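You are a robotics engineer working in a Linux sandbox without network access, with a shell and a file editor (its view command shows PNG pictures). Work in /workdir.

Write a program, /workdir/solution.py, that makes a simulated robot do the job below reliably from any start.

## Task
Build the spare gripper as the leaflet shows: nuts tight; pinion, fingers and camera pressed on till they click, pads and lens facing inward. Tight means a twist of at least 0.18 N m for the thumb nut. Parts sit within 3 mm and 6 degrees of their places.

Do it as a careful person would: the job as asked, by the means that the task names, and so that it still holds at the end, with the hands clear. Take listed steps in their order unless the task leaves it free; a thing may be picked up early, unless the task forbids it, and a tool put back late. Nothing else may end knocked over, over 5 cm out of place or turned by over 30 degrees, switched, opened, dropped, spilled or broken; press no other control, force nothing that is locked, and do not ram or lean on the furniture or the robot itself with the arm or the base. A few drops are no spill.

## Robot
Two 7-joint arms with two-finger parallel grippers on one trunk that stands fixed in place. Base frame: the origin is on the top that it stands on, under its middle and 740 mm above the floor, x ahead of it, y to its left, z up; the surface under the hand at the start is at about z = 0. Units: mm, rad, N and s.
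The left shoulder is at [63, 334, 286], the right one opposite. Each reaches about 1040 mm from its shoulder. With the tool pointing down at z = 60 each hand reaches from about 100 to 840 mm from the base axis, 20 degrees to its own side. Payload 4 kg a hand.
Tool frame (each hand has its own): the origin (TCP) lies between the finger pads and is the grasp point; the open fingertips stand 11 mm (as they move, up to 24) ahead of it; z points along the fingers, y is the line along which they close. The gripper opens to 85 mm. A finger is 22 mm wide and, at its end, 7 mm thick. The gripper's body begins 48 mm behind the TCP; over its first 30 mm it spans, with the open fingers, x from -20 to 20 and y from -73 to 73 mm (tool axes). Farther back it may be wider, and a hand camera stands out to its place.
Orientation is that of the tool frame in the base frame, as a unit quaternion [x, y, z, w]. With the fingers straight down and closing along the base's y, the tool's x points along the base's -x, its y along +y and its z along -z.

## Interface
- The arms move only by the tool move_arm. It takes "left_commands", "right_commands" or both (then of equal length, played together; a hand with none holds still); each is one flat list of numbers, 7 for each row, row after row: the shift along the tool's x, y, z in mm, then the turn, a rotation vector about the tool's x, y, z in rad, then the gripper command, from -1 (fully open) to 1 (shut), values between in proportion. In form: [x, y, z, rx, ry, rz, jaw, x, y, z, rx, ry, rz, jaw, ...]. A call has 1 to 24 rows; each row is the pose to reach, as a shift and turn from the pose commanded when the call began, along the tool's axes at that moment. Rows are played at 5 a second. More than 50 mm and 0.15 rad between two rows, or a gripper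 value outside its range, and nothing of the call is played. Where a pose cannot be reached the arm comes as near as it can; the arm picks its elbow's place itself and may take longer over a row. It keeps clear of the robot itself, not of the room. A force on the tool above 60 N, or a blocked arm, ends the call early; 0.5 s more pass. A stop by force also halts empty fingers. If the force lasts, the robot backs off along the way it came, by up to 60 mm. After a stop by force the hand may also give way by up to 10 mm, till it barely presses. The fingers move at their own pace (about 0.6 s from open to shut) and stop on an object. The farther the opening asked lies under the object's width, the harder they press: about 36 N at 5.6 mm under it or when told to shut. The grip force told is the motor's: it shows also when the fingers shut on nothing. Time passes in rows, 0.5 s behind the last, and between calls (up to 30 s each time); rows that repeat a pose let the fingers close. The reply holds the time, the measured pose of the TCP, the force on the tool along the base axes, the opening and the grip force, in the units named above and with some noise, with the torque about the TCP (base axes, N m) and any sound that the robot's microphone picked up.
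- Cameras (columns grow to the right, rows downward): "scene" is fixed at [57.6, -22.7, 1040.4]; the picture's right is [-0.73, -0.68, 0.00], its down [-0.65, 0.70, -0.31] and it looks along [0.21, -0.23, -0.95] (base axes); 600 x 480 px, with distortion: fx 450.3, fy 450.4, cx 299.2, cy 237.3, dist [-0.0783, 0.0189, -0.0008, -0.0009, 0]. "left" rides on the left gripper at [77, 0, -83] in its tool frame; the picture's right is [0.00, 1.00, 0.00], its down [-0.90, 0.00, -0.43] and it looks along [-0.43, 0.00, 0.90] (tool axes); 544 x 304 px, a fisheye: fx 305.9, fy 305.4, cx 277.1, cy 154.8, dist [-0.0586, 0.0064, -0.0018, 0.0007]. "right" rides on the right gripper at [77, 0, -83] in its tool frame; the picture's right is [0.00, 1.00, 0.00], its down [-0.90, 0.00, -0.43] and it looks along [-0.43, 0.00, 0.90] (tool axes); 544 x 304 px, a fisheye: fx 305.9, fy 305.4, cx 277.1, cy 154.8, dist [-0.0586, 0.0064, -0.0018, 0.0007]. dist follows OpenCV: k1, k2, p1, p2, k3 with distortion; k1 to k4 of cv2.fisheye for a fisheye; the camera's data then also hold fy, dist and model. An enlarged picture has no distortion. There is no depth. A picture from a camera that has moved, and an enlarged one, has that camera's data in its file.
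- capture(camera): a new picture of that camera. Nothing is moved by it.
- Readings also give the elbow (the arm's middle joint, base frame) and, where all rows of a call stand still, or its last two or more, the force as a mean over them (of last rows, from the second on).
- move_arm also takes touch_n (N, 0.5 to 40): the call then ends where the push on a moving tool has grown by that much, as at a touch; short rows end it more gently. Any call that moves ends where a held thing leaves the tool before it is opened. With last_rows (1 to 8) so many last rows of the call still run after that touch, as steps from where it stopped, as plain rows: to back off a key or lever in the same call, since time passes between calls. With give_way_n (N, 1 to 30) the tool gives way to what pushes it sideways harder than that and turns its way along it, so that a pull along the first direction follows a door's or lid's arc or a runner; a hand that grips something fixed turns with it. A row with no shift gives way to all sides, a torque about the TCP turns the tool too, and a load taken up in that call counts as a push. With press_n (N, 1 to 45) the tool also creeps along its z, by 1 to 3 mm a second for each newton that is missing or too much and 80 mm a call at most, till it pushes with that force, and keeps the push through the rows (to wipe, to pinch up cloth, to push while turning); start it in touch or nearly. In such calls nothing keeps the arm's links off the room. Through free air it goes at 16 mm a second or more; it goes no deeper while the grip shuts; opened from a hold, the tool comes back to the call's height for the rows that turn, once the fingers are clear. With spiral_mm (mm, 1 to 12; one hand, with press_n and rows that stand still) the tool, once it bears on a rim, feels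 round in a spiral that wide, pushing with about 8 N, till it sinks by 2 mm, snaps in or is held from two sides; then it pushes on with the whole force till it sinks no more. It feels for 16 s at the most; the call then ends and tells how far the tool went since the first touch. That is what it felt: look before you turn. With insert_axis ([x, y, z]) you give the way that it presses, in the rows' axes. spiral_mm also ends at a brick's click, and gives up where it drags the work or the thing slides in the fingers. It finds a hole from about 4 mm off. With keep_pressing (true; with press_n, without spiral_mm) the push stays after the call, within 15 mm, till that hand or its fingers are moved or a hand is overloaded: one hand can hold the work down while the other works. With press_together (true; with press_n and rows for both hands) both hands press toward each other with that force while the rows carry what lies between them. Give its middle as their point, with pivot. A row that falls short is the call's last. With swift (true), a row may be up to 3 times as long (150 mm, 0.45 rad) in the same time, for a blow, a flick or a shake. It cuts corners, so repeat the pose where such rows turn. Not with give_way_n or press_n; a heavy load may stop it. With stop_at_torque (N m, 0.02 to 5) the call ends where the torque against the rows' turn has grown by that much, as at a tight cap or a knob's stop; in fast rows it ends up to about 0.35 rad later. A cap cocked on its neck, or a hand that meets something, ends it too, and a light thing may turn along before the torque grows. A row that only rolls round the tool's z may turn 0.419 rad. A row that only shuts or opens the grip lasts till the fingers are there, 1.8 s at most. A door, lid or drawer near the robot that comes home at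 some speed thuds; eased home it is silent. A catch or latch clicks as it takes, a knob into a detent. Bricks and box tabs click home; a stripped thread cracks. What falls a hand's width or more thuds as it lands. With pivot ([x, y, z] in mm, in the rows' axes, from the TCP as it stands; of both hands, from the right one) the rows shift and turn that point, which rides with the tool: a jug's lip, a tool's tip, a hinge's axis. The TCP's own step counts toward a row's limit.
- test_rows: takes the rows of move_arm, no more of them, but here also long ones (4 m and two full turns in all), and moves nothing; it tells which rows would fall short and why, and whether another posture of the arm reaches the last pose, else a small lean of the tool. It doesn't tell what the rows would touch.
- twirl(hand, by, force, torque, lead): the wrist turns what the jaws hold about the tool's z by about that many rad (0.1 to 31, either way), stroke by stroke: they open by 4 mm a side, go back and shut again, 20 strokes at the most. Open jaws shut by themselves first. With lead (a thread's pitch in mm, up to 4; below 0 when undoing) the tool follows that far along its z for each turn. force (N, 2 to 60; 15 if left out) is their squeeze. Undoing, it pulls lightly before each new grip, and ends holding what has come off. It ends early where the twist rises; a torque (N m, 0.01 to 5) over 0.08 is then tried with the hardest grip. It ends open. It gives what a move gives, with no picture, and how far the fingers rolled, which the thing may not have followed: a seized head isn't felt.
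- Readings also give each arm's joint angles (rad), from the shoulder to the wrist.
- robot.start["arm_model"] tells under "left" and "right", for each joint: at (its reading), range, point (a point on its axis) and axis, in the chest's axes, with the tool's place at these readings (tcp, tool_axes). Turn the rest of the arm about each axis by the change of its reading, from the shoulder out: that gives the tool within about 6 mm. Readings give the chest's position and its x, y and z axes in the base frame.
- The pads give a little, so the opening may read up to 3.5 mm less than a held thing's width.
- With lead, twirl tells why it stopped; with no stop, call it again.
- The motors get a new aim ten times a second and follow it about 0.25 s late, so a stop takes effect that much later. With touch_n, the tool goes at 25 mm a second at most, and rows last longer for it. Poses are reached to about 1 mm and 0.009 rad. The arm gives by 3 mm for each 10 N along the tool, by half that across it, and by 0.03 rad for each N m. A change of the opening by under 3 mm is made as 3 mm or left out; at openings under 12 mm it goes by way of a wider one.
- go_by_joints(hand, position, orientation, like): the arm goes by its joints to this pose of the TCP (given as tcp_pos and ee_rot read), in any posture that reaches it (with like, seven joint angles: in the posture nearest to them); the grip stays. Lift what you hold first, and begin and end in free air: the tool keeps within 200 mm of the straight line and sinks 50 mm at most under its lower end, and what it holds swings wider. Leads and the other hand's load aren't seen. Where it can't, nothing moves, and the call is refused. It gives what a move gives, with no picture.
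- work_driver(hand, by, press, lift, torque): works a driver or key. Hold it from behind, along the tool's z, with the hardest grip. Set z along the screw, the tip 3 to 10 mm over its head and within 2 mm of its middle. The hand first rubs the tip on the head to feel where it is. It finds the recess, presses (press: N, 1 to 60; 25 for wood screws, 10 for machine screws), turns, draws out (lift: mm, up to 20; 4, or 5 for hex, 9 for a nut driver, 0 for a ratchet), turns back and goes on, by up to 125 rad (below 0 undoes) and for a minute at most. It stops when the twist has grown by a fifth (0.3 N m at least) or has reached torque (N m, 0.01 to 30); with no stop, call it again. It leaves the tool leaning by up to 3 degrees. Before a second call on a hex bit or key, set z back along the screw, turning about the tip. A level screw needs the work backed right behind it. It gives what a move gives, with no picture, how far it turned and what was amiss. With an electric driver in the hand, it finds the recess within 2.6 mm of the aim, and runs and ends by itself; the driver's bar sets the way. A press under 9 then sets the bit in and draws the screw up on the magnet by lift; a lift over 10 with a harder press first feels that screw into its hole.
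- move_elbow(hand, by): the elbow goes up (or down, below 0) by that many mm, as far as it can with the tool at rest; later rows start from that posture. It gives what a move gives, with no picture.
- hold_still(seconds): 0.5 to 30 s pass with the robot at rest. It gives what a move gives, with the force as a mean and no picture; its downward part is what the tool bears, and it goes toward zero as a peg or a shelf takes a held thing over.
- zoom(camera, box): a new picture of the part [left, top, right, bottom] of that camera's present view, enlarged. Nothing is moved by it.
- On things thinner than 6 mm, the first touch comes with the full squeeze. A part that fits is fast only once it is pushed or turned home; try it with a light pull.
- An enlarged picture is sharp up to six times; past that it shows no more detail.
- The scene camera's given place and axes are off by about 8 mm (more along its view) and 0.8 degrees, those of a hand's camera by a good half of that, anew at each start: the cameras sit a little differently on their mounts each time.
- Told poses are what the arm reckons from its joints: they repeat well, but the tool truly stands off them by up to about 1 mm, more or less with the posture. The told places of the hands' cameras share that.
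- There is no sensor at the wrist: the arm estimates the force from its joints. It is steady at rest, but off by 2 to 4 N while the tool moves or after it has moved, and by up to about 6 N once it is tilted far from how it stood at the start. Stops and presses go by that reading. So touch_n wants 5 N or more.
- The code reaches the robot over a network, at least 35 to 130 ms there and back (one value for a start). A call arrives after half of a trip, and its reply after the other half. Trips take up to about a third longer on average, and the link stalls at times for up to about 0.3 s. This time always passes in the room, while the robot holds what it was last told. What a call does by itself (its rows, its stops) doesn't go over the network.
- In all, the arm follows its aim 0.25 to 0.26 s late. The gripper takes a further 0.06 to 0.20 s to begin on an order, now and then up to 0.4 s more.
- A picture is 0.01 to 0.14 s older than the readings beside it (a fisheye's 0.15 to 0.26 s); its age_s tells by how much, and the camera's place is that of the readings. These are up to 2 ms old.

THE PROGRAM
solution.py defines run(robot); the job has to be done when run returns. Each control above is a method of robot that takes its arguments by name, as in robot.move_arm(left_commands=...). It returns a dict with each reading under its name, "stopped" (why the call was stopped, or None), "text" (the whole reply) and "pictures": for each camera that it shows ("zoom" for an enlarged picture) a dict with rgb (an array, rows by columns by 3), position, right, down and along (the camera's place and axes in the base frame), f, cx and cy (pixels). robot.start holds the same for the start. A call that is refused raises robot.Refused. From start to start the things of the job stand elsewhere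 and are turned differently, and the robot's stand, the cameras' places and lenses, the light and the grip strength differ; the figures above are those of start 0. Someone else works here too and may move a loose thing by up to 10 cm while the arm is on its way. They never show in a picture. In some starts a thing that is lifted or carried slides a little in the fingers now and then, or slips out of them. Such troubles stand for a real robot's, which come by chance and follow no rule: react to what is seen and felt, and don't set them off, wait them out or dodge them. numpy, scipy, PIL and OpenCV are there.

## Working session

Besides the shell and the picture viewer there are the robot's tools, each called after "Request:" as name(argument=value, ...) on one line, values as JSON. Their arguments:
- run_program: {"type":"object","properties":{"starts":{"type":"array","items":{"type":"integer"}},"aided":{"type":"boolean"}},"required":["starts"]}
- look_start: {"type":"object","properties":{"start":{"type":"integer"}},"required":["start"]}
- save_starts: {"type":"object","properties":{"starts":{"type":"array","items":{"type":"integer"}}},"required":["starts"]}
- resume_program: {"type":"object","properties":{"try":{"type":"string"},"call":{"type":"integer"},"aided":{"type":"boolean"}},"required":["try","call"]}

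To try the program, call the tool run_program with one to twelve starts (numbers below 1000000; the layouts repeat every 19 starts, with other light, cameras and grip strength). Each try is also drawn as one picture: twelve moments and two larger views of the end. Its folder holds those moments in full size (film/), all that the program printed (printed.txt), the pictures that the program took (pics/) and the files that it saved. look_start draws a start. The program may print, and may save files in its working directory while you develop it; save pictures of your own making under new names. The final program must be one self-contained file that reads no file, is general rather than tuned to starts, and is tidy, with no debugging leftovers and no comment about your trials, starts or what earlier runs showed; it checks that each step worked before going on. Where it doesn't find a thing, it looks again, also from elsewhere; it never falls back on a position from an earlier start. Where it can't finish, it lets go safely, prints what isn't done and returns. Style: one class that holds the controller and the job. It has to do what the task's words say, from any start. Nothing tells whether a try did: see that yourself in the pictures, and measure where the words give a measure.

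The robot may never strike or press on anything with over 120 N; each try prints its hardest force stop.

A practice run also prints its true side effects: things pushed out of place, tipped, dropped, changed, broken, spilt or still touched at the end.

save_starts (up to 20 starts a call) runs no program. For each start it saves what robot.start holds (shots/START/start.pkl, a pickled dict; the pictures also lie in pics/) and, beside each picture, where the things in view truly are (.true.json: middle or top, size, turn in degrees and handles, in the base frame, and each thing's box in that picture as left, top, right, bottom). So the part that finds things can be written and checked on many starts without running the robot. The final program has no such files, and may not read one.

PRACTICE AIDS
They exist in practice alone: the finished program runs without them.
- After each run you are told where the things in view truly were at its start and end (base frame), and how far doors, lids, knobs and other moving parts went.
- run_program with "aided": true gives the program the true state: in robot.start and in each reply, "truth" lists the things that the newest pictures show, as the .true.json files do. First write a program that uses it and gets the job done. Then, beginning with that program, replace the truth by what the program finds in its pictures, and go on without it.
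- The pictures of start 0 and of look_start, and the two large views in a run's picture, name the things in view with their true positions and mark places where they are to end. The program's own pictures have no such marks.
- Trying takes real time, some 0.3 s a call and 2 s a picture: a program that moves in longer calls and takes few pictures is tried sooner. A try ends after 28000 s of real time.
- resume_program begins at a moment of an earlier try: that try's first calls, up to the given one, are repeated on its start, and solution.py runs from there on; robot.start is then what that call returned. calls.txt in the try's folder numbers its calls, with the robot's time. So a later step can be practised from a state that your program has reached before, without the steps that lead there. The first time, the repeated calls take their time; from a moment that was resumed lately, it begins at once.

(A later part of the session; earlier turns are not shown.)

```bash
cd /workdir && cat src/e_job.py
```

```text
# ---------------------------------------------------------------- grips

@lru_cache(maxsize=None)
def grips(name):
    """The ways to hold a kind of part: the tool's pose in the part's frame, the width, and a cost."""
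    kind, found = KINDS[name], {}
    for order, place in enumerate(kind.holds):
        for (rank, skew, depth), pitch, side in itertools.product(place.offsets, np.arange(-180, 180, 7.5), (0, 180)):
            T = place.T @ turn(Y, pitch) @ shift(skew, 0, depth - tip(place.width)) @ turn(Z, side)
            x, y, z = apply(inverse(T), kind.form.beads).T
            bite = np.minimum(tip(place.width) - z, 13 - np.abs(x))[np.abs(np.abs(y) - place.width / 2) < 1].max()
            key = min(map(tuple, (np.array(kind.alike) @ T).round(1).reshape(-1, 16)))
            if bite > 4 and key not in found:
                cost = 0.3 * order + 0.25 * rank + abs(skew) / 25 + 0.1 * max(9 - bite, 0) ** 2
                clear = apart(hand_shape(place.width + 4), T, [Record(form=kind.form, T=np.eye(4))]) > 0.5
                found[key] = clear and Record(T=T, width=place.width, cost=cost)
    return [grip for grip in found.values() if grip]


def lean(T):
    """Degrees by which a tool leans from pointing straight down."""
    return float(np.degrees(np.arccos(np.clip(-T[2, 2], -1, 1))))


def upward(T):
    """The direction nearest to straight up in which open jaws slide off what stands between them."""
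    return unit(Z - T[2, 1] * T[:3, 1])


def lean_cost(T, weight):
    return weight * lean(T) * (1 + lean(T) / 50)


def among(thing, things):
    return any(thing is other for other in things)


def clash(a, b):
    """Whether two parts would lie in each other."""
    return np.linalg.norm(apply(a.T, a.form.middle) - apply(b.T, b.form.middle)) < 10 or apart(a.form, a.T, [b]) < -4


def upright(kind, T):
    """How nearly a part stands the right way up, from -1 to 1."""
    return max((T @ same)[2, 2] for same in kind.alike)


HANDS = ("left", "right")
OTHER = {"left": "right", "right": "left"}
LOW_THINGS = Record(form=shape([(box(-1200, 1200, -1200, 1200, -50, 36), "unknown")]), T=np.eye(4))
OPEN = 85.0
MARGIN = 14.0
MOST_LEAN = 62.0
TIGHT_TORQUE = 0.35
ATTEMPTS = 8
FAIR_SHARE = 0.64
LOOSE = 3.0
TAKE_SPREAD, SPREAD = 12, 7
LIFT = 20.0
TAKE_WEIGHT, PUT_WEIGHT, PUT_WEIGHTS, REGRIP_COST = 0.02, 0.045, {"nut": 0.08, "pinion": 0.06}, 2.5
LOOKS = ((0, 0), (-25, 0), (20, 0), (-50, 0), (-10, 28), (-10, -28))


class GripperBuilder:
    """Controls both arms and builds the gripper. A step that goes wrong raises RuntimeError and is tried anew."""

    def __init__(self, robot):
        self.robot = robot
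        self.now = dict(robot.start)
        chest = pose(self.now["chest position"], np.array(self.now["chest axes"]).T)
        self.arms = {hand: make_arm(self.now["arm_model"][hand], chest) for hand in HANDS}
        self.aim = {hand: self.tool(hand) for hand in HANDS}
        self.opening = dict.fromkeys(HANDS, OPEN)
        self.lenses = {hand: make_view(self.now["pictures"][hand]) for hand in HANDS}
        self.mount = dict.fromkeys(HANDS, CAMERA_PLACE)
        self.table = {hand: bluest(self.lenses[hand]) for hand in HANDS}
        self.stand = [Record(form=form, T=np.eye(4)) for form in MAST]
        self.stand += [Record(form=PEDESTAL, T=shift(*arm.shoulder[:2])) for arm in self.arms.values()]
        self.floors = []
        self.bounds = []
        self.fixed = []
        self.parts = []
        self.housing = None
        self.site = None
        self.rest = {}
        self.hand = "right"
        self.load = None
        self.way = None
        self.lost_at = np.zeros(3)
        self.placed = {}
        self.begun = None
        self.misfits = 0
        self.failed = []
        self.shunned = []
        self.clicked = False
        self.troubled = False
        self.chance = np.random.default_rng(0)

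    # ------------------------------------------------------------ readings and plain moves

    def call(self, control, **arguments):
        try:
            reply = getattr(self.robot, control)(**arguments)
        except self.robot.Refused as refusal:
            raise RuntimeError(f"{control} was refused: {refusal}") from None
        self.now.update(reply)
        for sound in re.findall(r"snap|click|pop", "".join(re.findall(r"heard:.*", reply["text"]))):
            self.clicked = sound != "pop"
        return reply

    def tool(self, hand=None):
        hand = hand or self.hand
        return pose(self.now[hand + "_tcp_pos"], Rotation.from_quat(self.now[hand + "_ee_rot"]).as_matrix())

    def joints(self, hand=None):
        return np.array(self.now[(hand or self.hand) + "_joint angles"])

    def width(self):
        return self.now[self.hand + "_width"]

    def rows(self, poses):
        """The rows that lead the working hand through poses."""
        back, jaw = inverse(self.aim[self.hand]), 1 - 2 * self.opening[self.hand] / OPEN
        return {self.hand + "_commands": [float(v) for T in poses for v in (*twist_of(back @ T), jaw)]}

    def play(self, poses, **options):
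        """Plays poses as one call; tells whether the hand came to the last one."""
        reply = self.call("move_arm", **self.rows(poses), **options)
        far, turned = gap(self.tool(), poses[-1])
        followed = not reply["stopped"] and "press_n" not in options and far < 6 and turned < 8
        self.aim[self.hand] = poses[-1] if followed else self.tool()
        return followed and far < 2.5 and turned < 1.5

    def line(self, goals, step):
        """Poses along straight lines to a goal, or through several."""
        poses = [self.aim[self.hand]]
        for goal in np.reshape(goals, (-1, 4, 4)):
            start = poses[-1]
            whole = twist_of(inverse(start) @ goal)
            count = int(max(np.linalg.norm(whole[:3]) / step, np.linalg.norm(whole[3:]) / 0.12)) + 1
            poses += [start @ twist(whole * k / count) for k in range(1, count + 1)]
        return poses[1:]

    def glide(self, goals, step=25.0, **options):
        """Moves the tool straight to a pose, or through several; tells whether it came there."""
        poses = self.line(goals, step)
        return all(self.play(poses[k:k + 24], **options) for k in range(0, len(poses), 24))

    def set_jaws(self, opening):
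        self.opening[self.hand] = float(np.clip(opening, 0, OPEN))
        self.call("move_arm", **self.rows([self.aim[self.hand]]))

    # ------------------------------------------------------------ keeping clear

    def things(self, *without):
        """All that stands on the bench, as far as it is known."""
        skipped = without + ((self.load.part,) if self.load else ())
        return [thing for thing in self.bounds + self.fixed + self.parts if not among(thing, skipped)]

    def room(self, hand, q, things, load=None, whole=True):
        """For rows of joint angles, the narrowest gap round the arm; only with `whole` is the hand held off things."""
        arm, other = self.arms[hand], OTHER[hand]
        things = things + [LOW_THINGS] if whole else things
        centres, radii = ball_centres(arm, q), arm.radii
        if load:
            carried = apply(inverse(load.grip), load.part.kind.balls)
            T = tool_poses(arm, q)
            centres = np.concatenate([centres, carried @ T[:, :3, :3].transpose(0, 2, 1) + T[:, None, :3, 3]], 1)
            radii = np.r_[radii, np.full(len(carried), load.part.kind.ball_radius)]
        gaps, end = np.full(centres.shape[:2], 80.0), None if whole else len(ARM_BALLS)
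        for group, part in ((things + self.stand[:-2], slice(0, end)), (self.stand[-2:], slice(3, end))):
            for thing in group:
                room = clearance(thing.form, thing.T, centres[:, part], 110) - radii[part]
                gaps[:, part] = np.minimum(gaps[:, part], room)
        others = ball_centres(self.arms[other], self.rest.get(other, self.joints(other))[None])[0]
        between = np.linalg.norm(centres[:, :, None] - others, axis=3) - radii[:, None] - arm.radii - 15
        own = np.linalg.norm(centres[:, 9:, None] - centres[:, None, :2], axis=3) - radii[9:, None] - radii[:2]
        return np.minimum(gaps.min(1), np.minimum(between.min((1, 2)), own.min((1, 2))))

    def route(self, hand, goal):
        """Postures through which an arm goes to a goal on straight lines of its joints."""
        arm, start, things = self.arms[hand], self.joints(hand), self.things()
        load = self.load if hand == self.hand else None
        ends = np.array([start, goal])
        at_ends = self.room(hand, ends, things, load) - 2

        def free(a, b):
            q = np.linspace(a, b, 3 + int(np.abs(b - a) @ [18, 18, 14, 14, 9, 9, 3]))
            need = np.minimum((at_ends + 45 * np.abs(q[:, None] - ends)[..., :6].max(2)).min(1), MARGIN)
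            return all((self.room(hand, q[k::4], things, load) > need[k::4]).all() for k in range(min(4, len(q))))

        if free(start, goal):
            return [goal]
        trees = [[start]], [[goal]]
        for spread in (0.2, 0.35, 0.5, 0.8, 0.3, 1.2, 0.6, 0.9, 1.5):
            shares = np.clip(self.chance.uniform(-0.2, 1.2, (150, 1)), 0, 1)
            vias = start + (goal - start) * shares + spread * self.chance.normal(size=(150, 7))
            vias = vias[(leeway(arm, vias) > 0).all(1) & (vias[:, 3] > 0.4)]
            vias = vias[(self.room(hand, vias, things, load) > 2 * MARGIN) & (tool_poses(arm, vias)[:, 2, 2] < 0)]
            for via in sorted(vias, key=lambda v: np.linalg.norm(v - start) + np.linalg.norm(v - goal))[:25]:
                paths = [next((path for path in tree[:1] + sorted(tree[1:], key=lambda p: np.linalg.norm(p[-1] - via))[:2]
                               if free(path[-1], via)), None) for tree in trees]
                if all(paths):
                    return paths[0][1:] + [via] + paths[1][::-1]
                for tree, path in zip(trees, paths):
                    tree += [path + [via]] if path else []
        raise RuntimeError(f"no free way for the {hand} arm")

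    def swing(self, hand, goal, T=None):
        """Turns an arm's joints to a posture, in pieces where the tool would stray far from the straight line."""
        start, arm = self.joints(hand), self.arms[hand]
        poses = tool_poses(arm, np.linspace(start, goal, 13))
        track, T = poses[:, :3, 3], poses[-1] if T is None else T
        stray = np.linalg.norm(track - np.linspace(track[0], track[-1], 13), axis=1).max()
        if stray < 130 and track[:, 2].min() > track[[0, -1], 2].min() - 30:
            try:
                reply = self.call("go_by_joints", hand=hand, position=T[:3, 3].tolist(), like=goal.tolist(),
                                  orientation=Rotation.from_matrix(T[:3, :3]).as_quat().tolist())
            except RuntimeError:
                if np.abs(goal - start).max() > 0.45:
                    reply = None
                elif self.glide(T):
                    return
                else:
                    raise
            if reply:
                arrived = not reply["stopped"] and gap(self.tool(hand), T)[0] < 3
                self.aim[hand] = T if arrived else self.tool(hand)
                if not arrived:
                    raise RuntimeError(f"the {hand} arm was stopped on its way: {reply['stopped']}")
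                return
        self.swing(hand, (start + goal) / 2)
        self.swing(hand, goal, T)

    def travel(self, hand, goal, T=None):
        """Takes an arm to a posture round all that is known, after the other arm has gone to its rest."""
        other = OTHER[hand]
        if other in self.rest and np.abs(self.joints(other) - self.rest[other]).max() > 0.3:
            rests, self.rest = self.rest, {}
            try:
                self.travel(other, rests[other])
            finally:
                self.rest = rests
        self.hand, self.way = hand, None
        self.shunned.append(goal)
        for via in self.route(hand, goal)[:-1]:
            self.swing(hand, via)
        self.swing(hand, goal, T)
        self.shunned.pop()

    def effort(self, hand, q):
        """What it costs to take an arm to each of these postures."""
        turning = np.abs(q - self.joints(hand)) * [1, 1, 1, 1, 1, 1, 0.5]
        shunned = sum(5 * (np.abs(q - other).max(1) < 0.7) for other in self.shunned)
        return strain(self.arms[hand], q) + 0.4 * turning.max(1) + 1.5 * (hand != self.hand) + shunned

    def choose_rests(self):
        """Picks a posture for each idle arm, high and turned away from the work."""
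        rests = {}
        for hand, arm in self.arms.items():
            spots = [shift(*arm.shoulder[:2], 420) @ turn(Z, azimuth) @ shift(x=reach) @ OVER
                     for azimuth in range(-150, 151, 15) for reach in (210, 300)]
            q = np.concatenate([postures(arm, T) for T in spots])
            centres = ball_centres(arm, q)[..., :2]
            off_work = np.linalg.norm(centres - self.housing.T[:2, 3], axis=2)[:, 4:].min(1)
            off_other = np.linalg.norm(centres - self.arms[OTHER[hand]].shoulder[:2], axis=2).min(1)
            cost = strain(arm, q) - np.minimum(off_work, 520) / 80 - np.minimum(off_other, 620) / 80
            rests[hand] = q[np.where(self.room(hand, q, self.things()) > 40, cost, np.inf).argmin()]
        self.rest = rests

    # ------------------------------------------------------------ pictures

    def shoot(self, points=None, border=6.0):
        """A picture of the working hand's camera, enlarged round points if they are given."""
        hand, lens = self.hand, self.lenses[self.hand]
        if points is None:
            picture = self.call("capture", camera=hand)["pictures"][hand]
        else:
            lens.T = self.tool() @ self.mount[hand]
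            pixels = np.clip(project(lens, points), 0, lens.size)
            half = np.clip(np.ptp(pixels, axis=0).max() / 2 + border, 46, lens.size[1] / 2)
            centre = np.clip((pixels.min(0) + pixels.max(0)) / 2, half, lens.size - half)
            corners = np.r_[centre - half, centre + half].round().tolist()
            picture = self.call("zoom", camera=hand, box=corners)["pictures"]["zoom"]
        view = make_view(picture)
        view.tool = pose(self.tool()[:3, 3], view.told[:3, :3] @ CAMERA_TURN.T)
        view.T = view.tool @ self.mount[hand]
        view.hand, view.width, view.joints = hand, self.width(), {h: self.joints(h) for h in HANDS}
        view.blinds = [(hand_shape(round(self.width())), view.tool)]
        return view

    def sight_pads(self):
        """Pictures of the hand's own pads at several openings, each with the pad's pose in the tool's frame."""
        sights = []
        for opening, groups in ((25, [(0, 1)]), (55, [(0, 1)]), (OPEN, [(0,), (1,)])):
            self.set_jaws(opening)
            self.settle()
            pad = shape(pad_solids(self.width()))
            for group in groups:
                sides = [(np.eye(4), HALF)[k] for k in group]
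                tips = [apply(side, pad.corners[pad.corners[:, 2] > 0]) for side in sides]
                view = self.shoot(apply(self.tool(), np.concatenate(tips)), 40)
                sights += [Record(**{**vars(view), "blinds": [], "pad": side @ shift(y=view.width / 2, z=tip(view.width))})
                           for side in sides]
        return sights

    def calibrate(self, hand):
        """Finds the camera's true place on the hand; where that is in doubt, also against another background."""
        self.hand = hand
        mount, share = fit_mount(self.sight_pads())
        for _ in range(2):
            if share < FAIR_SHARE:
                self.glide(shift(z=25) @ self.aim[hand] @ turn(Z, -50 * np.sign(self.joints()[6])))
                mount, share = max((mount, share), fit_mount(self.sight_pads()), key=lambda fit: fit[1])
        self.mount[hand] = mount
        return share

    def go_look(self, points, distance, earlier=(), without=()):
        """Takes a hand to where its camera has a free view of points, from another side than the earlier views."""
        target, things, choices = points.mean(0), self.things(), []
        blinds = self.blinds(*without)
        for yaw, (pitch, roll) in itertools.product(range(0, 360, 30), LOOKS):
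            R = turn(Z, yaw) @ turn(Y, pitch) @ turn(X, roll) @ OVER
            for far in (distance, 1.5 * distance):
                T = shift(*target) @ R @ shift(*-apply(CAMERA_PLACE, [0, -0.04 * far, far]))
                eye = T @ CAMERA_PLACE
                alike = max([1 - angle(eye[:3, 2], target - view.T[:3, 3]) / 50 for view in earlier] + [0])
                choices.append((12 * alike + 2 * (far > distance) + abs(angle(eye[:3, 2], -Z) - 30) / 25, T))
        best = Record(cost=np.inf)
        for cost, T in sorted(choices, key=lambda choice: choice[0]):
            if cost > best.cost:
                break
            cost += 12 * hidden(Record(T=T @ CAMERA_PLACE), points, blinds).mean()
            for hand in [self.hand] if self.load else HANDS:
                q = postures(self.arms[hand], T)
                q = q[cost + self.effort(hand, q) < best.cost]
                q = q[self.room(hand, q, things, self.load) > MARGIN + 6] if len(q) else q
                if len(q):
                    costs = cost + self.effort(hand, q)
                    best = Record(cost=costs.min(), hand=hand, q=q[costs.argmin()], T=T)
        if best.cost == np.inf:
            raise RuntimeError("no place to look from")
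        self.travel(best.hand, best.q, best.T)

    def blinds(self, *without):
        """The shapes and poses of all that may hide something from a camera."""
        return [(thing.form, thing.T) for thing in self.things(*without, *self.bounds) + self.stand]

    # ------------------------------------------------------------ planning a grip

    def hand_room(self, T, width, things):
        """The narrowest gap round the hand at a pose; the robot keeps some way off itself."""
        hand = hand_shape(round(width))
        return min(apart(hand, T, things), apart(hand, T, self.stand, 9) - 3)

    def access(self, hand, T, width, spread, things, load=None, slants=(0,)):
        """How a hand comes to a tool pose, from above or else aslant; None if it can't.

        The way leads from a pose to hover at, with the arm's postures there and their costs, over two nearer ones.
        """
        arm, up = self.arms[hand], upward(T)
        low = postures(arm, T) if apart(hand_shape(round(width)), T, self.floors, 1) > 0.3 else []
        if not len(low) or self.hand_room(T, width + spread, things) < 0.5:
            return None
        low, over = low[self.room(hand, low, things, whole=False) > 8], shift(*LIFT * up) @ T
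        least = min(self.hand_room(T, width, things), self.hand_room(T, width + spread, things) + 0.5,
                    self.hand_room(over, width + spread, things) + 0.5)
        shunned = sum(4 * (h == hand) * max(1 - np.dot(gap(T, P), (1 / 60, 1 / 40)), 0) for h, P in self.failed)
        for slant in slants:
            out, narrowest, before, costs = apply(turn(T[:3, 1], slant), up), least, low, strain(arm, low)
            for distance in (35, 55, 80, 110, 145, 185, 225) if not slant or out @ T[:3, 2] < -0.6 else ():
                hover = shift(*distance * out) @ over
                narrowest = min(narrowest, self.hand_room(hover, width + spread, things) + 0.5)
                q = postures(arm, hover)
                if narrowest < 1 or not len(q) or not len(before):
                    break
                if load and apart(load.part.form, hover @ inverse(load.grip), self.stand + things * bool(slant)) < 2:
                    break
                change = np.abs(q[:, None] - before).max(2)
                costs = np.where(change < 0.7, costs + change, np.inf).min(1)
                good = (costs < np.inf) & (self.room(hand, q, things, load) > MARGIN + 2)
                if good.any():
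                    costs = (costs + strain(arm, q))[good] / 2 + 0.3 * max(4 - narrowest, 0) + shunned + abs(slant) / 60
                    return Record(hand=hand, T=T, over=over, near=shift(*35 * out) @ over, hover=hover, q=q[good],
                                  costs=costs, cost=costs.min())
                going = (costs < np.inf) & (self.room(hand, q, things, whole=False) > 8)
                before, costs = q[going], costs[going]
        return None

    def ways(self, hand, part, grip, place, taking, weight):
        """All ways for a hand that takes or puts a part at a pose, one for each like turn of the part."""
        found, things, load = [], self.things(part), Record(part=part, grip=grip.T)
        spread, slants = (TAKE_SPREAD, (0, 35, -35)) if taking else (SPREAD, (0,))
        for same in part.kind.alike:
            T = place @ same @ grip.T
            way = lean(T) < MOST_LEAN and self.access(hand, T, grip.width, spread, things, load, slants)
            if way:
                found.append(Record(**vars(way), same=same, total=way.cost + lean_cost(T, weight)))
        return found

    def transfer(self, part, source, target, weight, known, limit=np.inf):
        """The cheapest way under a limit for one hand to take a part from one pose to another, or None."""
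        def ends(hand, number, place, taking, weight):
            key = (hand, number, place.tobytes(), taking)
            if key not in known:
                known[key] = self.ways(hand, part, choices[number], place, taking, weight)
            return known[key]

        def least_leans(place):
            ups = (place @ np.array(part.kind.alike))[:, 2, :3]
            return np.degrees(np.arccos(np.clip(-ups @ np.array([g.T[:3, 2] for g in choices]).T, -1, 1))).min(0)

        choices, best = grips(part.kind.name), None
        leans = np.array([least_leans(source), least_leans(target)])
        bounds = [g.cost for g in choices] + [TAKE_WEIGHT, weight] @ (leans * (1 + leans / 50))
        for number in np.argsort(bounds):
            if bounds[number] + 0.9 > limit:
                break
            for hand in HANDS if leans[:, number].max() < MOST_LEAN else ():
                takes = ends(hand, number, source, True, TAKE_WEIGHT)
                for take, put in itertools.product(takes, ends(hand, number, target, False, weight) if takes else ()):
                    turned = angle(take.T[:3, 0], put.T[:3, 0]) / 150
                    cost = choices[number].cost + take.total + put.total + turned + 0.7 * (hand != self.hand)
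                    if cost < limit:
                        limit, best = cost, Record(cost=cost, grip=choices[number], take=take, put=put, target=target)
        return best

    def free_spots(self, part):
        """Level places with room to set a part down, spread over the work area, the handiest first."""
        x, y = np.mgrid[-320:400:20, -240:220:20].reshape(2, -1)
        on_mat = inset(MAT, x, y)
        spots = apply(self.housing.T, np.c_[x, y, np.where(on_mat > 0, MAT_TOP, 0)])
        room = np.min([clearance(thing.form, thing.T, spots + 7 * Z, 150) - part.form.radius
                       for thing in self.things(part) + self.stand], 0)
        reach = np.array([np.linalg.norm(spots - arm.shoulder * [1, 1, 0], axis=1) for arm in self.arms.values()])
        cost = np.abs(reach - 430).min(0) / 100 + np.hypot(x, y) / 200 - np.minimum(room, 70) / 25
        cost += sum(3 * (np.linalg.norm(spots - T[:3, 3], axis=1) < 70) for _, T in self.failed)
        chosen = []
        for k in np.argsort(cost):
            if room[k] > 25 and abs(on_mat[k]) > part.form.radius + 4:
                if all(np.linalg.norm(spots[k] - other) > 110 for other in chosen):
                    chosen.append(spots[k])
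        return chosen[:6]

    def places(self, part, spots, rest):
        """Poses in which a part may rest on these spots, lined up with the housing."""
        period = part.kind.period if abs(rest[2, 2]) > 0.99 else 360
        return [shift(*spot) @ turn(Z, heading(self.site) + yaw) @ rest for spot in spots for yaw in np.arange(0, period, 45)]

    def plan(self, part, target):
        """How to take a part next: straight to its target, or to a spot where it can be gripped better; or None."""
        known, weight, spots = {}, PUT_WEIGHTS.get(part.kind.name, PUT_WEIGHT), self.free_spots(part)
        best = self.transfer(part, part.T, target, weight, known)
        limit, spare = best.cost - REGRIP_COST - 3 * part.regrips if best else np.inf, None
        if limit < 5:
            return best
        for rest, drop in itertools.product(rests(part.kind.name), (0, 4)):
            gain = upright(part.kind, rest) - upright(part.kind, part.T)
            for between in self.places(part, spots, shift(z=drop) @ rest) if gain > -0.5 and (gain < 0.5 or not drop) else ():
                first = self.transfer(part, part.T, between, TAKE_WEIGHT, known, limit - 1)
                second = first and self.transfer(part, shift(z=-drop) @ between, target, weight, known, limit - first.cost)
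                if second:
                    best, limit = first, first.cost + second.cost - 0.3
                elif gain > 0.5 or part.regrips < 2:
                    spare = spare or first
            if best:
                return best
        return spare

    def hover(self, way):
        """Goes to where a way down begins, and makes sure that the arm can follow it."""
        self.failed.append((way.hand, way.T))
        q = way.q[(way.costs + self.effort(way.hand, way.q) - strain(self.arms[way.hand], way.q)).argmin()]
        self.travel(way.hand, q, way.hover)
        self.way = way
        if not self.reachable(self.line([way.over, way.T], 25)):
            raise RuntimeError("the arm cannot follow the way down")

    def reachable(self, poses):
        return not any("fall short" in key for key in self.call("test_rows", **self.rows(poses)))
```

```bash
cd /workdir && cat src/a_geom.py src/b_models.py
```

```text
"""Builds the spare gripper: finds the parts with the hand cameras and fits them in the leaflet's order."""
import itertools
import re
from functools import lru_cache
from types import SimpleNamespace as Record

import cv2
import numpy as np
from numpy.linalg import inv as inverse
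from scipy import ndimage
from scipy.spatial import ConvexHull, cKDTree
from scipy.spatial.transform import Rotation

X, Y, Z = np.eye(3)


# ---------------------------------------------------------------- poses (4 x 4 matrices, mm)

def unit(v):
    return v / np.maximum(np.linalg.norm(v, axis=-1, keepdims=True), 1e-12)


def pose(position=(0, 0, 0), rotation=np.eye(3)):
    T = np.eye(4)
    T[:3, :3], T[:3, 3] = rotation, position
    return T


def shift(x=0.0, y=0.0, z=0.0):
    return pose((x, y, z))


def turn(axis, degrees):
    return pose(rotation=Rotation.from_rotvec(np.radians(degrees) * unit(np.asarray(axis, float))).as_matrix())


def twist(step):
    """The pose given by a shift and a rotation vector."""
    return pose(step[:3], Rotation.from_rotvec(step[3:6]).as_matrix())


def twist_of(T):
    return np.r_[T[:3, 3], Rotation.from_matrix(T[:3, :3]).as_rotvec()]


def apply(T, points):
    return np.asarray(points, float) @ T[:3, :3].T + T[:3, 3]


def angle(a, b):
    """Degrees between two directions."""
    return float(np.degrees(np.arccos(np.clip(unit(a) @ unit(b), -1, 1))))


def gap(A, B):
    """Distance (mm) and angle (degrees) between two poses."""
    step = twist_of(inverse(A) @ B)
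    return np.linalg.norm(step[:3]), np.degrees(np.linalg.norm(step[3:]))


def heading(T):
    return float(np.degrees(np.arctan2(T[1, 0], T[0, 0])))


def aligning(a, b):
    """The smallest turn that takes direction a to direction b."""
    axis = np.cross(a, b)
    if np.linalg.norm(axis) < 1e-9:
        axis = np.cross(a, X if abs(unit(a)[0]) < 0.9 else Y)
    return turn(axis, angle(a, b))


# ---------------------------------------------------------------- shapes made of convex solids

def slab(x0, x1, y0, y1, z):
    return [[x0, y0, z], [x1, y0, z], [x1, y1, z], [x0, y1, z]]


def box(x0, x1, y0, y1, z0, z1, top=0.0, foot=0.0, steep=1.0):
    """Corners of a box whose upper or lower rim may be chamfered."""
    corners = slab(x0, x1, y0, y1, z0 + steep * foot) + slab(x0, x1, y0, y1, z1 - steep * top)
    for c, z in ((top, z1), (foot, z0)):
        if c:
            corners += slab(x0 + c, x1 - c, y0 + c, y1 - c, z)
    return np.array(corners, float)


def lathe(levels, x=0.0, y=0.0, sides=16):
    """Corners of a round solid, given as (radius, height) pairs."""
    a = np.arange(sides) * 2 * np.pi / sides
    return np.concatenate([np.c_[x + r * np.cos(a), y + r * np.sin(a), np.full(sides, z)] for r, z in levels])


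def disc(r, z0, z1, x=0.0, y=0.0, sides=16):
    return lathe([(r, z0), (r, z1)], x, y, sides)


def shape(solids):
    """A shape from (corners, paint) pairs: its face planes, and its edges as pairs of corner numbers."""
    planes, starts, paints, edges, frames, count = [], [], [], [], [], 0
    for corners, paint in solids:
        hull = ConvexHull(corners)
        faces = np.array([e for i, e in enumerate(hull.equations)
                          if not (np.abs(hull.equations[:i] - e).max(1) < 1e-4).any()])
        on = np.abs(corners @ faces[:, :3].T + faces[:, 3]) < 1e-3
        shared = on.astype(int) @ on.T
        pairs = np.argwhere(np.triu(shared, 1) >= 2)
        edges += list(count + pairs)
        frames.append(np.concatenate([np.linspace(a, b, 2 + int(np.linalg.norm(b - a) / 4)) for a, b in corners[pairs]]))
        starts.append(len(planes))
        planes += list(faces)
        paints += [paint] * len(faces)
        count += len(corners)
    corners = np.concatenate([c for c, _ in solids])
    beads = np.unique(np.concatenate(frames).round(1), axis=0)
    low, high = corners.min(0), corners.max(0)
    return Record(solids=solids, corners=corners, planes=np.array(planes), starts=np.array(starts),
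                  paints=np.array(paints), edges=np.array(edges), frames=frames, beads=beads,
                  low=low, high=high, middle=(low + high) / 2, radius=np.linalg.norm(high - low) / 2)


def cast(form, origin, rays):
    """Where rays from one origin first meet a shape: the multiple of each ray (inf for a miss) and the face."""
    slope = (rays @ form.planes[:, :3].T).astype(np.float32)
    slope[np.abs(slope) < 1e-7] = 1e-7
    t = -(form.planes[:, :3] @ origin + form.planes[:, 3]).astype(np.float32) / slope
    entering = np.where(slope < 0, t, -np.inf)
    enter = np.maximum.reduceat(entering, form.starts, axis=1)
    leave = np.minimum.reduceat(np.where(slope > 0, t, np.inf), form.starts, axis=1)
    enter[(enter > leave) | (enter <= 0)] = np.inf
    first, reach = enter.argmin(1), enter.min(1)
    owner = np.searchsorted(form.starts, np.arange(len(form.planes)), side="right") - 1
    return reach, np.where(owner == first[:, None], entering, -np.inf).argmax(1)


def clearance(form, T, points, enough):
    """How far points lie outside of a shape at pose T, at least; negative inside, and rough beyond `enough`."""
    local = (points - T[:3, 3]) @ T[:3, :3]
    room = np.sqrt(np.maximum(np.abs(local - form.middle) - (form.high - form.middle), 0) ** 2 @ np.ones(3))
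    near = room < enough
    if near.any():
        heights = form.planes[:, :3] @ local[near].T + form.planes[:, 3:]
        faces = np.maximum.reduceat(heights, form.starts, axis=0).min(0)
        room[near] = np.where(room[near] > 0, np.maximum(room[near], faces), faces)
    return room


def apart(form, T, things, enough=6.0):
    """The narrowest gap between a shape at pose T and the things, up to `enough`."""
    least, beads, middle = enough, apply(T, form.beads), apply(T, [form.middle])
    for thing in things:
        if clearance(thing.form, thing.T, middle, 0)[0] < form.radius:
            least = min(least, clearance(thing.form, thing.T, beads, enough).min(),
                        clearance(form, T, apply(thing.T, thing.form.beads), enough).min())
    return least
# ---------------------------------------------------------------- the kit
# The housing's frame: origin on the table under the motor's axis, x along the racks, y toward the bracket.

HALF = turn(Z, 180)
OVER = turn(X, 180)


def moved(T, solids):
    return [(apply(T, corners), paint) for corners, paint in solids]


def doubled(solids):
    """Solids together with their copies half a turn round z."""
    return solids + moved(HALF, solids)


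def hold(centre, across, width, depths, skews=(0,)):
    """A place to grip: the axis that the jaws close along, and how far their tips may lie past and beside a centre."""
    ahead = -Z if across[2] == 0 else X
    return Record(T=pose(centre, np.c_[np.cross(across, ahead), across, ahead]), width=width,
                  offsets=[(rank, skew, depth) for rank, depth in enumerate(depths) for skew in skews])


def kind(name, solids, holds, alike=(np.eye(4),), body=None, floors=(3,)):
    """A kind of part.

    alike lists the turns that leave it the same, body is a plainer shape for keeping clear, and floors are the
    heights that it may lie at: on the bench, or in a stand of its own.
    """
    form = shape(body or solids)
    counts = np.ceil((form.high - form.low) / 29)
    cell = (form.high - form.low) / counts
    balls = form.low + cell * (np.array(list(np.ndindex(*counts.astype(int)))) + 0.5)
    return Record(name=name, look=shape(solids), paint=solids[0][1], form=form, holds=holds, alike=list(alike),
                  balls=balls, ball_radius=np.linalg.norm(cell) / 2, top=(0, 0, form.high[2]),
                  period=360 / sum(same[2, 2] > 0 for same in alike), floors=floors)


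def wheel(count, height):
    return [turn(Z, 360 * k / count) @ flip for flip in (np.eye(4), shift(z=height) @ OVER) for k in range(count)]


STUD_X, SOCKET_Y, MAT_TOP = 74.1, 60.1, 6.0
HOUSING = shape([(c, "metal") for c in (
    box(-94.6, 94.6, -49.3, 74.1, MAT_TOP, 18), box(-22.9, 22.9, -28, 28, 18, 23.6),
    box(-17.9, -12.5, 51.2, 69.1, 18, 41.6), box(12.5, 17.9, 51.2, 69.1, 18, 41.6),
    box(-12.5, 12.5, 51.2, 55.7, 18, 41.6), box(-12.5, 12.5, 64.5, 69.1, 18, 41.6))] + doubled([(c, "metal") for c in (
        box(22.9, 86, -28, 28, 18, 61.8), box(48.8, 86, -28, 28, 61.8, 72), box(22.5, 49.9, 24, 28, 61.8, 72, top=1),
        box(22.5, 49.9, -28, -24, 61.8, 72, top=1), box(22.5, 49.9, -13, -7.55, 61.8, 69, top=1),
        box(-22.9, 22.9, 15.5, 20.6, 23.6, 30.5, top=1), lathe([(3, 72), (3, 86.2), (2, 87.2)], x=STUD_X))]))

MOTOR = kind("motor", [(box(-22, 22, -15, 15, 0, 35.2, foot=1.5, steep=1.5), "dark"), (disc(7.1, 35.2, 38.2), "steel"),
                       (lathe([(3, 38.2), (3, 45), (2, 46.4)]), "steel")]
             + doubled([(box(-17.1, 17.1, 15, 15.05, 13.3, 25.6), "label")]),
             [hold((x, 0, 24), Y, 30, (9, 3)) for x in (0, -9, 9)] + [hold((0, 0, 20), X, 44, (9, 3))],
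             [np.eye(4), HALF])
TOOTH = np.array([[x, y, z] for z in (0, 9) for x, y in ((11.3, -1.46), (11.3, 1.46), (13.27, 0.54), (13.27, -0.54))])
PINION = kind("pinion", [(disc(11.6, 0, 9, sides=20), "brass"), (disc(3.3, -0.03, 9.03), "hole")]
              + [(apply(turn(Z, 18 * k), TOOTH), "brass") for k in range(20)],
              [hold((0, 0, 4.5), apply(turn(Z, yaw), Y), 26, (3.5, 2.3, 1.1, -0.2), (0, -4, 4, -8, 8)) for yaw in (0, 9)],
              wheel(20, 9), [(disc(13, 0, 9, sides=20), "brass")])
RACK = kind("rack", [(box(-8, 76.1, -23.6, -13.2, 0, 9.1, foot=1), "cream"), (box(-8, 8.1, -14.2, 7.1, 0, 9.1, foot=1), "cream"),
                     (box(-6, 6, -6, 6, 9.1, 32.1, top=1.45, steep=1.6), "cream")],
            [hold((0, 0, 21), axis, 12, (9, 6, 3)) for axis in (Y, X)] + [hold((36, -17.7, 4.5), Y, 11.6, (3.3, 2, 0.5, -1), (0, -7, 7))])
COVER = kind("cover", [(box(-86, 86, -27.8, 27.8, 0, 5), "dark")]
             + doubled([(disc(3.8, -0.03, 5.03, x=STUD_X), "hole"), (box(20.4, 47.7, -7.3, 7.3, -0.03, 5.03), "hole")]),
             [hold((0, 0, 2.5), Y, 56, (7, 4, 1.2, -0.5))], wheel(2, 5), floors=(18, 3))
NUT = kind("nut", [(disc(13.1, 5, 16, sides=12), "steel"), (disc(7, 0, 5), "steel"), (disc(3.3, -0.03, 16.03), "hole")],
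           [hold((0, 0, 9), apply(turn(Z, 15), Y), 25.2, (6.5, 4.5, 2.5, 0.5))], wheel(12, 16)[:12])
FINGER = kind("finger", [(box(-10.9, 10.9, -10.9, 10.9, 0, 20.8), "orange"), (box(8.9, 11.7, -8.4, 8.4, 36.3, 66.6), "dark"),
                         (np.array(slab(-10.85, 8.9, -8.6, 8.6, 20.8) + slab(2.1, 8.9, -8.6, 8.6, 67.7)), "orange"),
                         (box(-6.4, 6.4, -6.4, 6.4, -0.03, 1), "hole")],
              [hold((3, 0, 46), Y, 17.7, (13, 6))] + [hold((0, 0, 13), axis, 22, (7, 4, 1)) for axis in (X, Y)])
BRACKET = kind("bracket", [(box(-12, 12, -4, 4, 0, 65), "blue"), (box(-6, 6, -4, 4, 65, 75, top=1.15, steep=1.6), "blue")],
               [hold((0, 0, 52), X, 24, (12, 2.8, 1.5, 0), (0, -4, 4, -7, 7)), hold((0, 0, 52), Y, 8, (12,))], [np.eye(4), HALF],
               floors=(9, 3))
CAMERA = kind("camera", [(box(-18.9, 18.9, -11.9, 11.9, 0, 29.9), "grey"), (box(-6.4, 6.4, -4.4, 4.4, -0.03, 1), "hole"),
                         (apply(shift(z=18) @ turn(X, 90), disc(9, 11.9, 17, sides=24)), "dark")],
              [hold((0, 0, 16), X, 38, (9, 4)), hold((0, 0, 15), Z, 30, (9, 4))])

KINDS = {k.name: k for k in (MOTOR, PINION, RACK, COVER, NUT, FINGER, BRACKET, CAMERA)}


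@lru_cache(maxsize=None)
def rests(name):
    """The poses in which a kind of part can lie on a level top, with its middle over the origin."""
    kind, found = KINDS[name], []
    solids = [corners for corners, paint in kind.form.solids if paint != "hole"]
    corners = np.concatenate(solids)
    centre = np.average([c.mean(0) for c in solids], 0, [ConvexHull(c).volume for c in solids])
    for plane in sorted(ConvexHull(corners).equations, key=lambda plane: plane[2]):
        T = aligning(plane[:3], -Z)
        points = apply(T, corners)
        foot = ConvexHull(points[points[:, 2] < points[:, 2].min() + 0.1, :2], qhull_options="QJ")
        steady = (foot.equations @ np.r_[apply(T, centre)[:2], 1]).max() < -0.7
        if steady and all(angle(same[:3, :3] @ plane[:3], -P[2, :3]) > 8 for P in found for same in kind.alike):
            found.append(shift(*-apply(T, kind.form.middle)[:2], -points[:, 2].min()) @ T)
    return found


def nearest_alike(kind, T, wanted):
    """The same pose of a part, named so that it lies nearest to a wanted one."""
    return max((T @ same for same in kind.alike), key=lambda P: np.trace(P[:3, :3].T @ wanted[:3, :3]))


def step(name, part, seat, entry, on=None, button=None, thread=0.0):
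    """A step of the leaflet.

    The seat is given in the frame of the housing, or of the part of the step named by `on`. The part meets its
    guides `entry` over the seat, is clicked home by a push on its `button`, or is screwed down by `thread`.
    """
    return Record(name=name, kind=part, seat=seat, entry=entry, on=on, button=button, thread=thread)


STEPS = [step("motor", MOTOR, shift(z=24), 48),
         step("pinion", PINION, shift(z=38.4), 9, "motor", (0, 0, 9)),
         step("first rack", RACK, shift(-34, 0, 62), 11),
         step("second rack", RACK, HALF @ shift(-34, 0, 62), 11),
         step("cover", COVER, shift(z=72), 22),
         step("first nut", NUT, shift(STUD_X, 0, 77), 5, thread=6),
         step("second nut", NUT, shift(-STUD_X, 0, 77), 5, thread=6),
         step("first finger", FINGER, shift(z=16), 16, "first rack", (5.5, 0, 67.6)),
         step("second finger", FINGER, shift(z=16), 16, "second rack", (5.5, 0, 67.6)),
         step("bracket", BRACKET, shift(0, SOCKET_Y, 22), 20),
         step("camera", CAMERA, shift(z=65), 10, "bracket", (0, 0, 30))]

# The bench round the housing, as (x0, x1, y0, y1): its top, the kit's mat and the mat of the kit next to it.
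TABLE, MAT, NEXT_MAT = (-1200, 565, -337, 563), (-290, 290, -87, 133), (-950, -330, -85, 133)
FLOORS = [shape([(c, "bench")]) for c in (box(*TABLE, -60, 0), box(*MAT, 0, MAT_TOP), box(*NEXT_MAT, 0, MAT_TOP))]
WALLS = [shape([(c, "wall")]) for c in (box(-1200, 760, 550, 750, 0, 1500), box(560, 760, -900, 750, 0, 1500))]
RAILS = shape([(box(x, x + 10, 73, 127, MAT_TOP, 17.5), "bench") for x in (135, 235)])
FITTINGS = [shape([(c, "bench")]) for c in (
    box(222, 258, 7.5, 33.5, MAT_TOP, 24), box(-377, -347, -79, 128, 0, 24), box(-367, -358, -73, 123, 0, 151),
    box(-950, -377, -85, 133, 0, 45), box(-835, -405, 350, 560, 0, 270))]
LEAFLET = shape([(np.array(slab(-210, 210, -97, 97, 0) + slab(-210, 210, 36, 42, 266)), "paper")])
ROUND_LEAFLET = shape([(np.array(slab(-218, 218, -102, 105, 0) + slab(-218, 218, 31, 50, 272)), "paper")])


# ---------------------------------------------------------------- the robot's shape

def tip(width):
    """How far the fingertips stand ahead of the TCP at an opening."""
    return np.sqrt(57.15 ** 2 - (width / 2 - 5.5) ** 2) - 32.8


def pad_solids(width):
    rim = [(s * x, z + tip(width)) for x, z in ((11, -37.5), (11, -3), (10.1, -0.9), (8, 0)) for s in (1, -1)]
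    return [(np.array([[x, width / 2 + y, z] for y in sides for x, z in rim]), paint)
            for sides, paint in (((0, 1.55), "dark"), ((1.55, 6.6), "steel"))]


@lru_cache(maxsize=None)
def hand_shape(width):
    """The hand in the tool's frame, at an opening."""
    y, z, out = width / 2, tip(width), 63 + width / 8.5
    links = slab(-14, 14, y + 2, y + 18, z - 38) + slab(-14, 14, y + 2, y + 31, z - 44)
    links += slab(-19, 19, 10, out, -65) + slab(-19, 19, 10, out, -88)
    return shape(doubled(pad_solids(width) + [(box(-7.5, 7.5, y + 6, y + 13.5, z - 40, z - 6), "dark"),
                                              (np.array(links), "dark")])
                 + [(c, "dark") for c in (box(-20, 20, -40, 40, -100, -46), disc(40, -230, -85, sides=10),
                                          box(-56, -32, -18, 18, -118, -80), box(62, 97, -15, 15, -115, -78),
                                          box(35, 80, -46, 46, -165, -138))])


MAST = [shape([(c, "robot") for c in solids]) for solids in (
    [disc(52, 0, 48), box(-34, 34, -34, 34, 47, 89), box(-82, 73, -27, 27, 88, 108), disc(35, 88, 120, x=-82)],
    [np.r_[lathe([(20, 100)], sides=8), lathe([(20, 980)], x=-218, sides=8)]], [box(-260, 120, -70, 70, 960, 1150)])]
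PEDESTAL = shape([(disc(50, 0, 215, sides=12), "robot"), (disc(64, 215, 340, sides=12), "robot")])
LIMB = shape([(lathe([(30, -58), (62, -24), (62, 24), (30, 58)], sides=8), "robot")])
CAMERA_TURN = Rotation.from_euler("xyz", (-25.5, 0, 90), degrees=True).as_matrix()
CAMERA_PLACE = pose((77, 0, -82.5), CAMERA_TURN)
```

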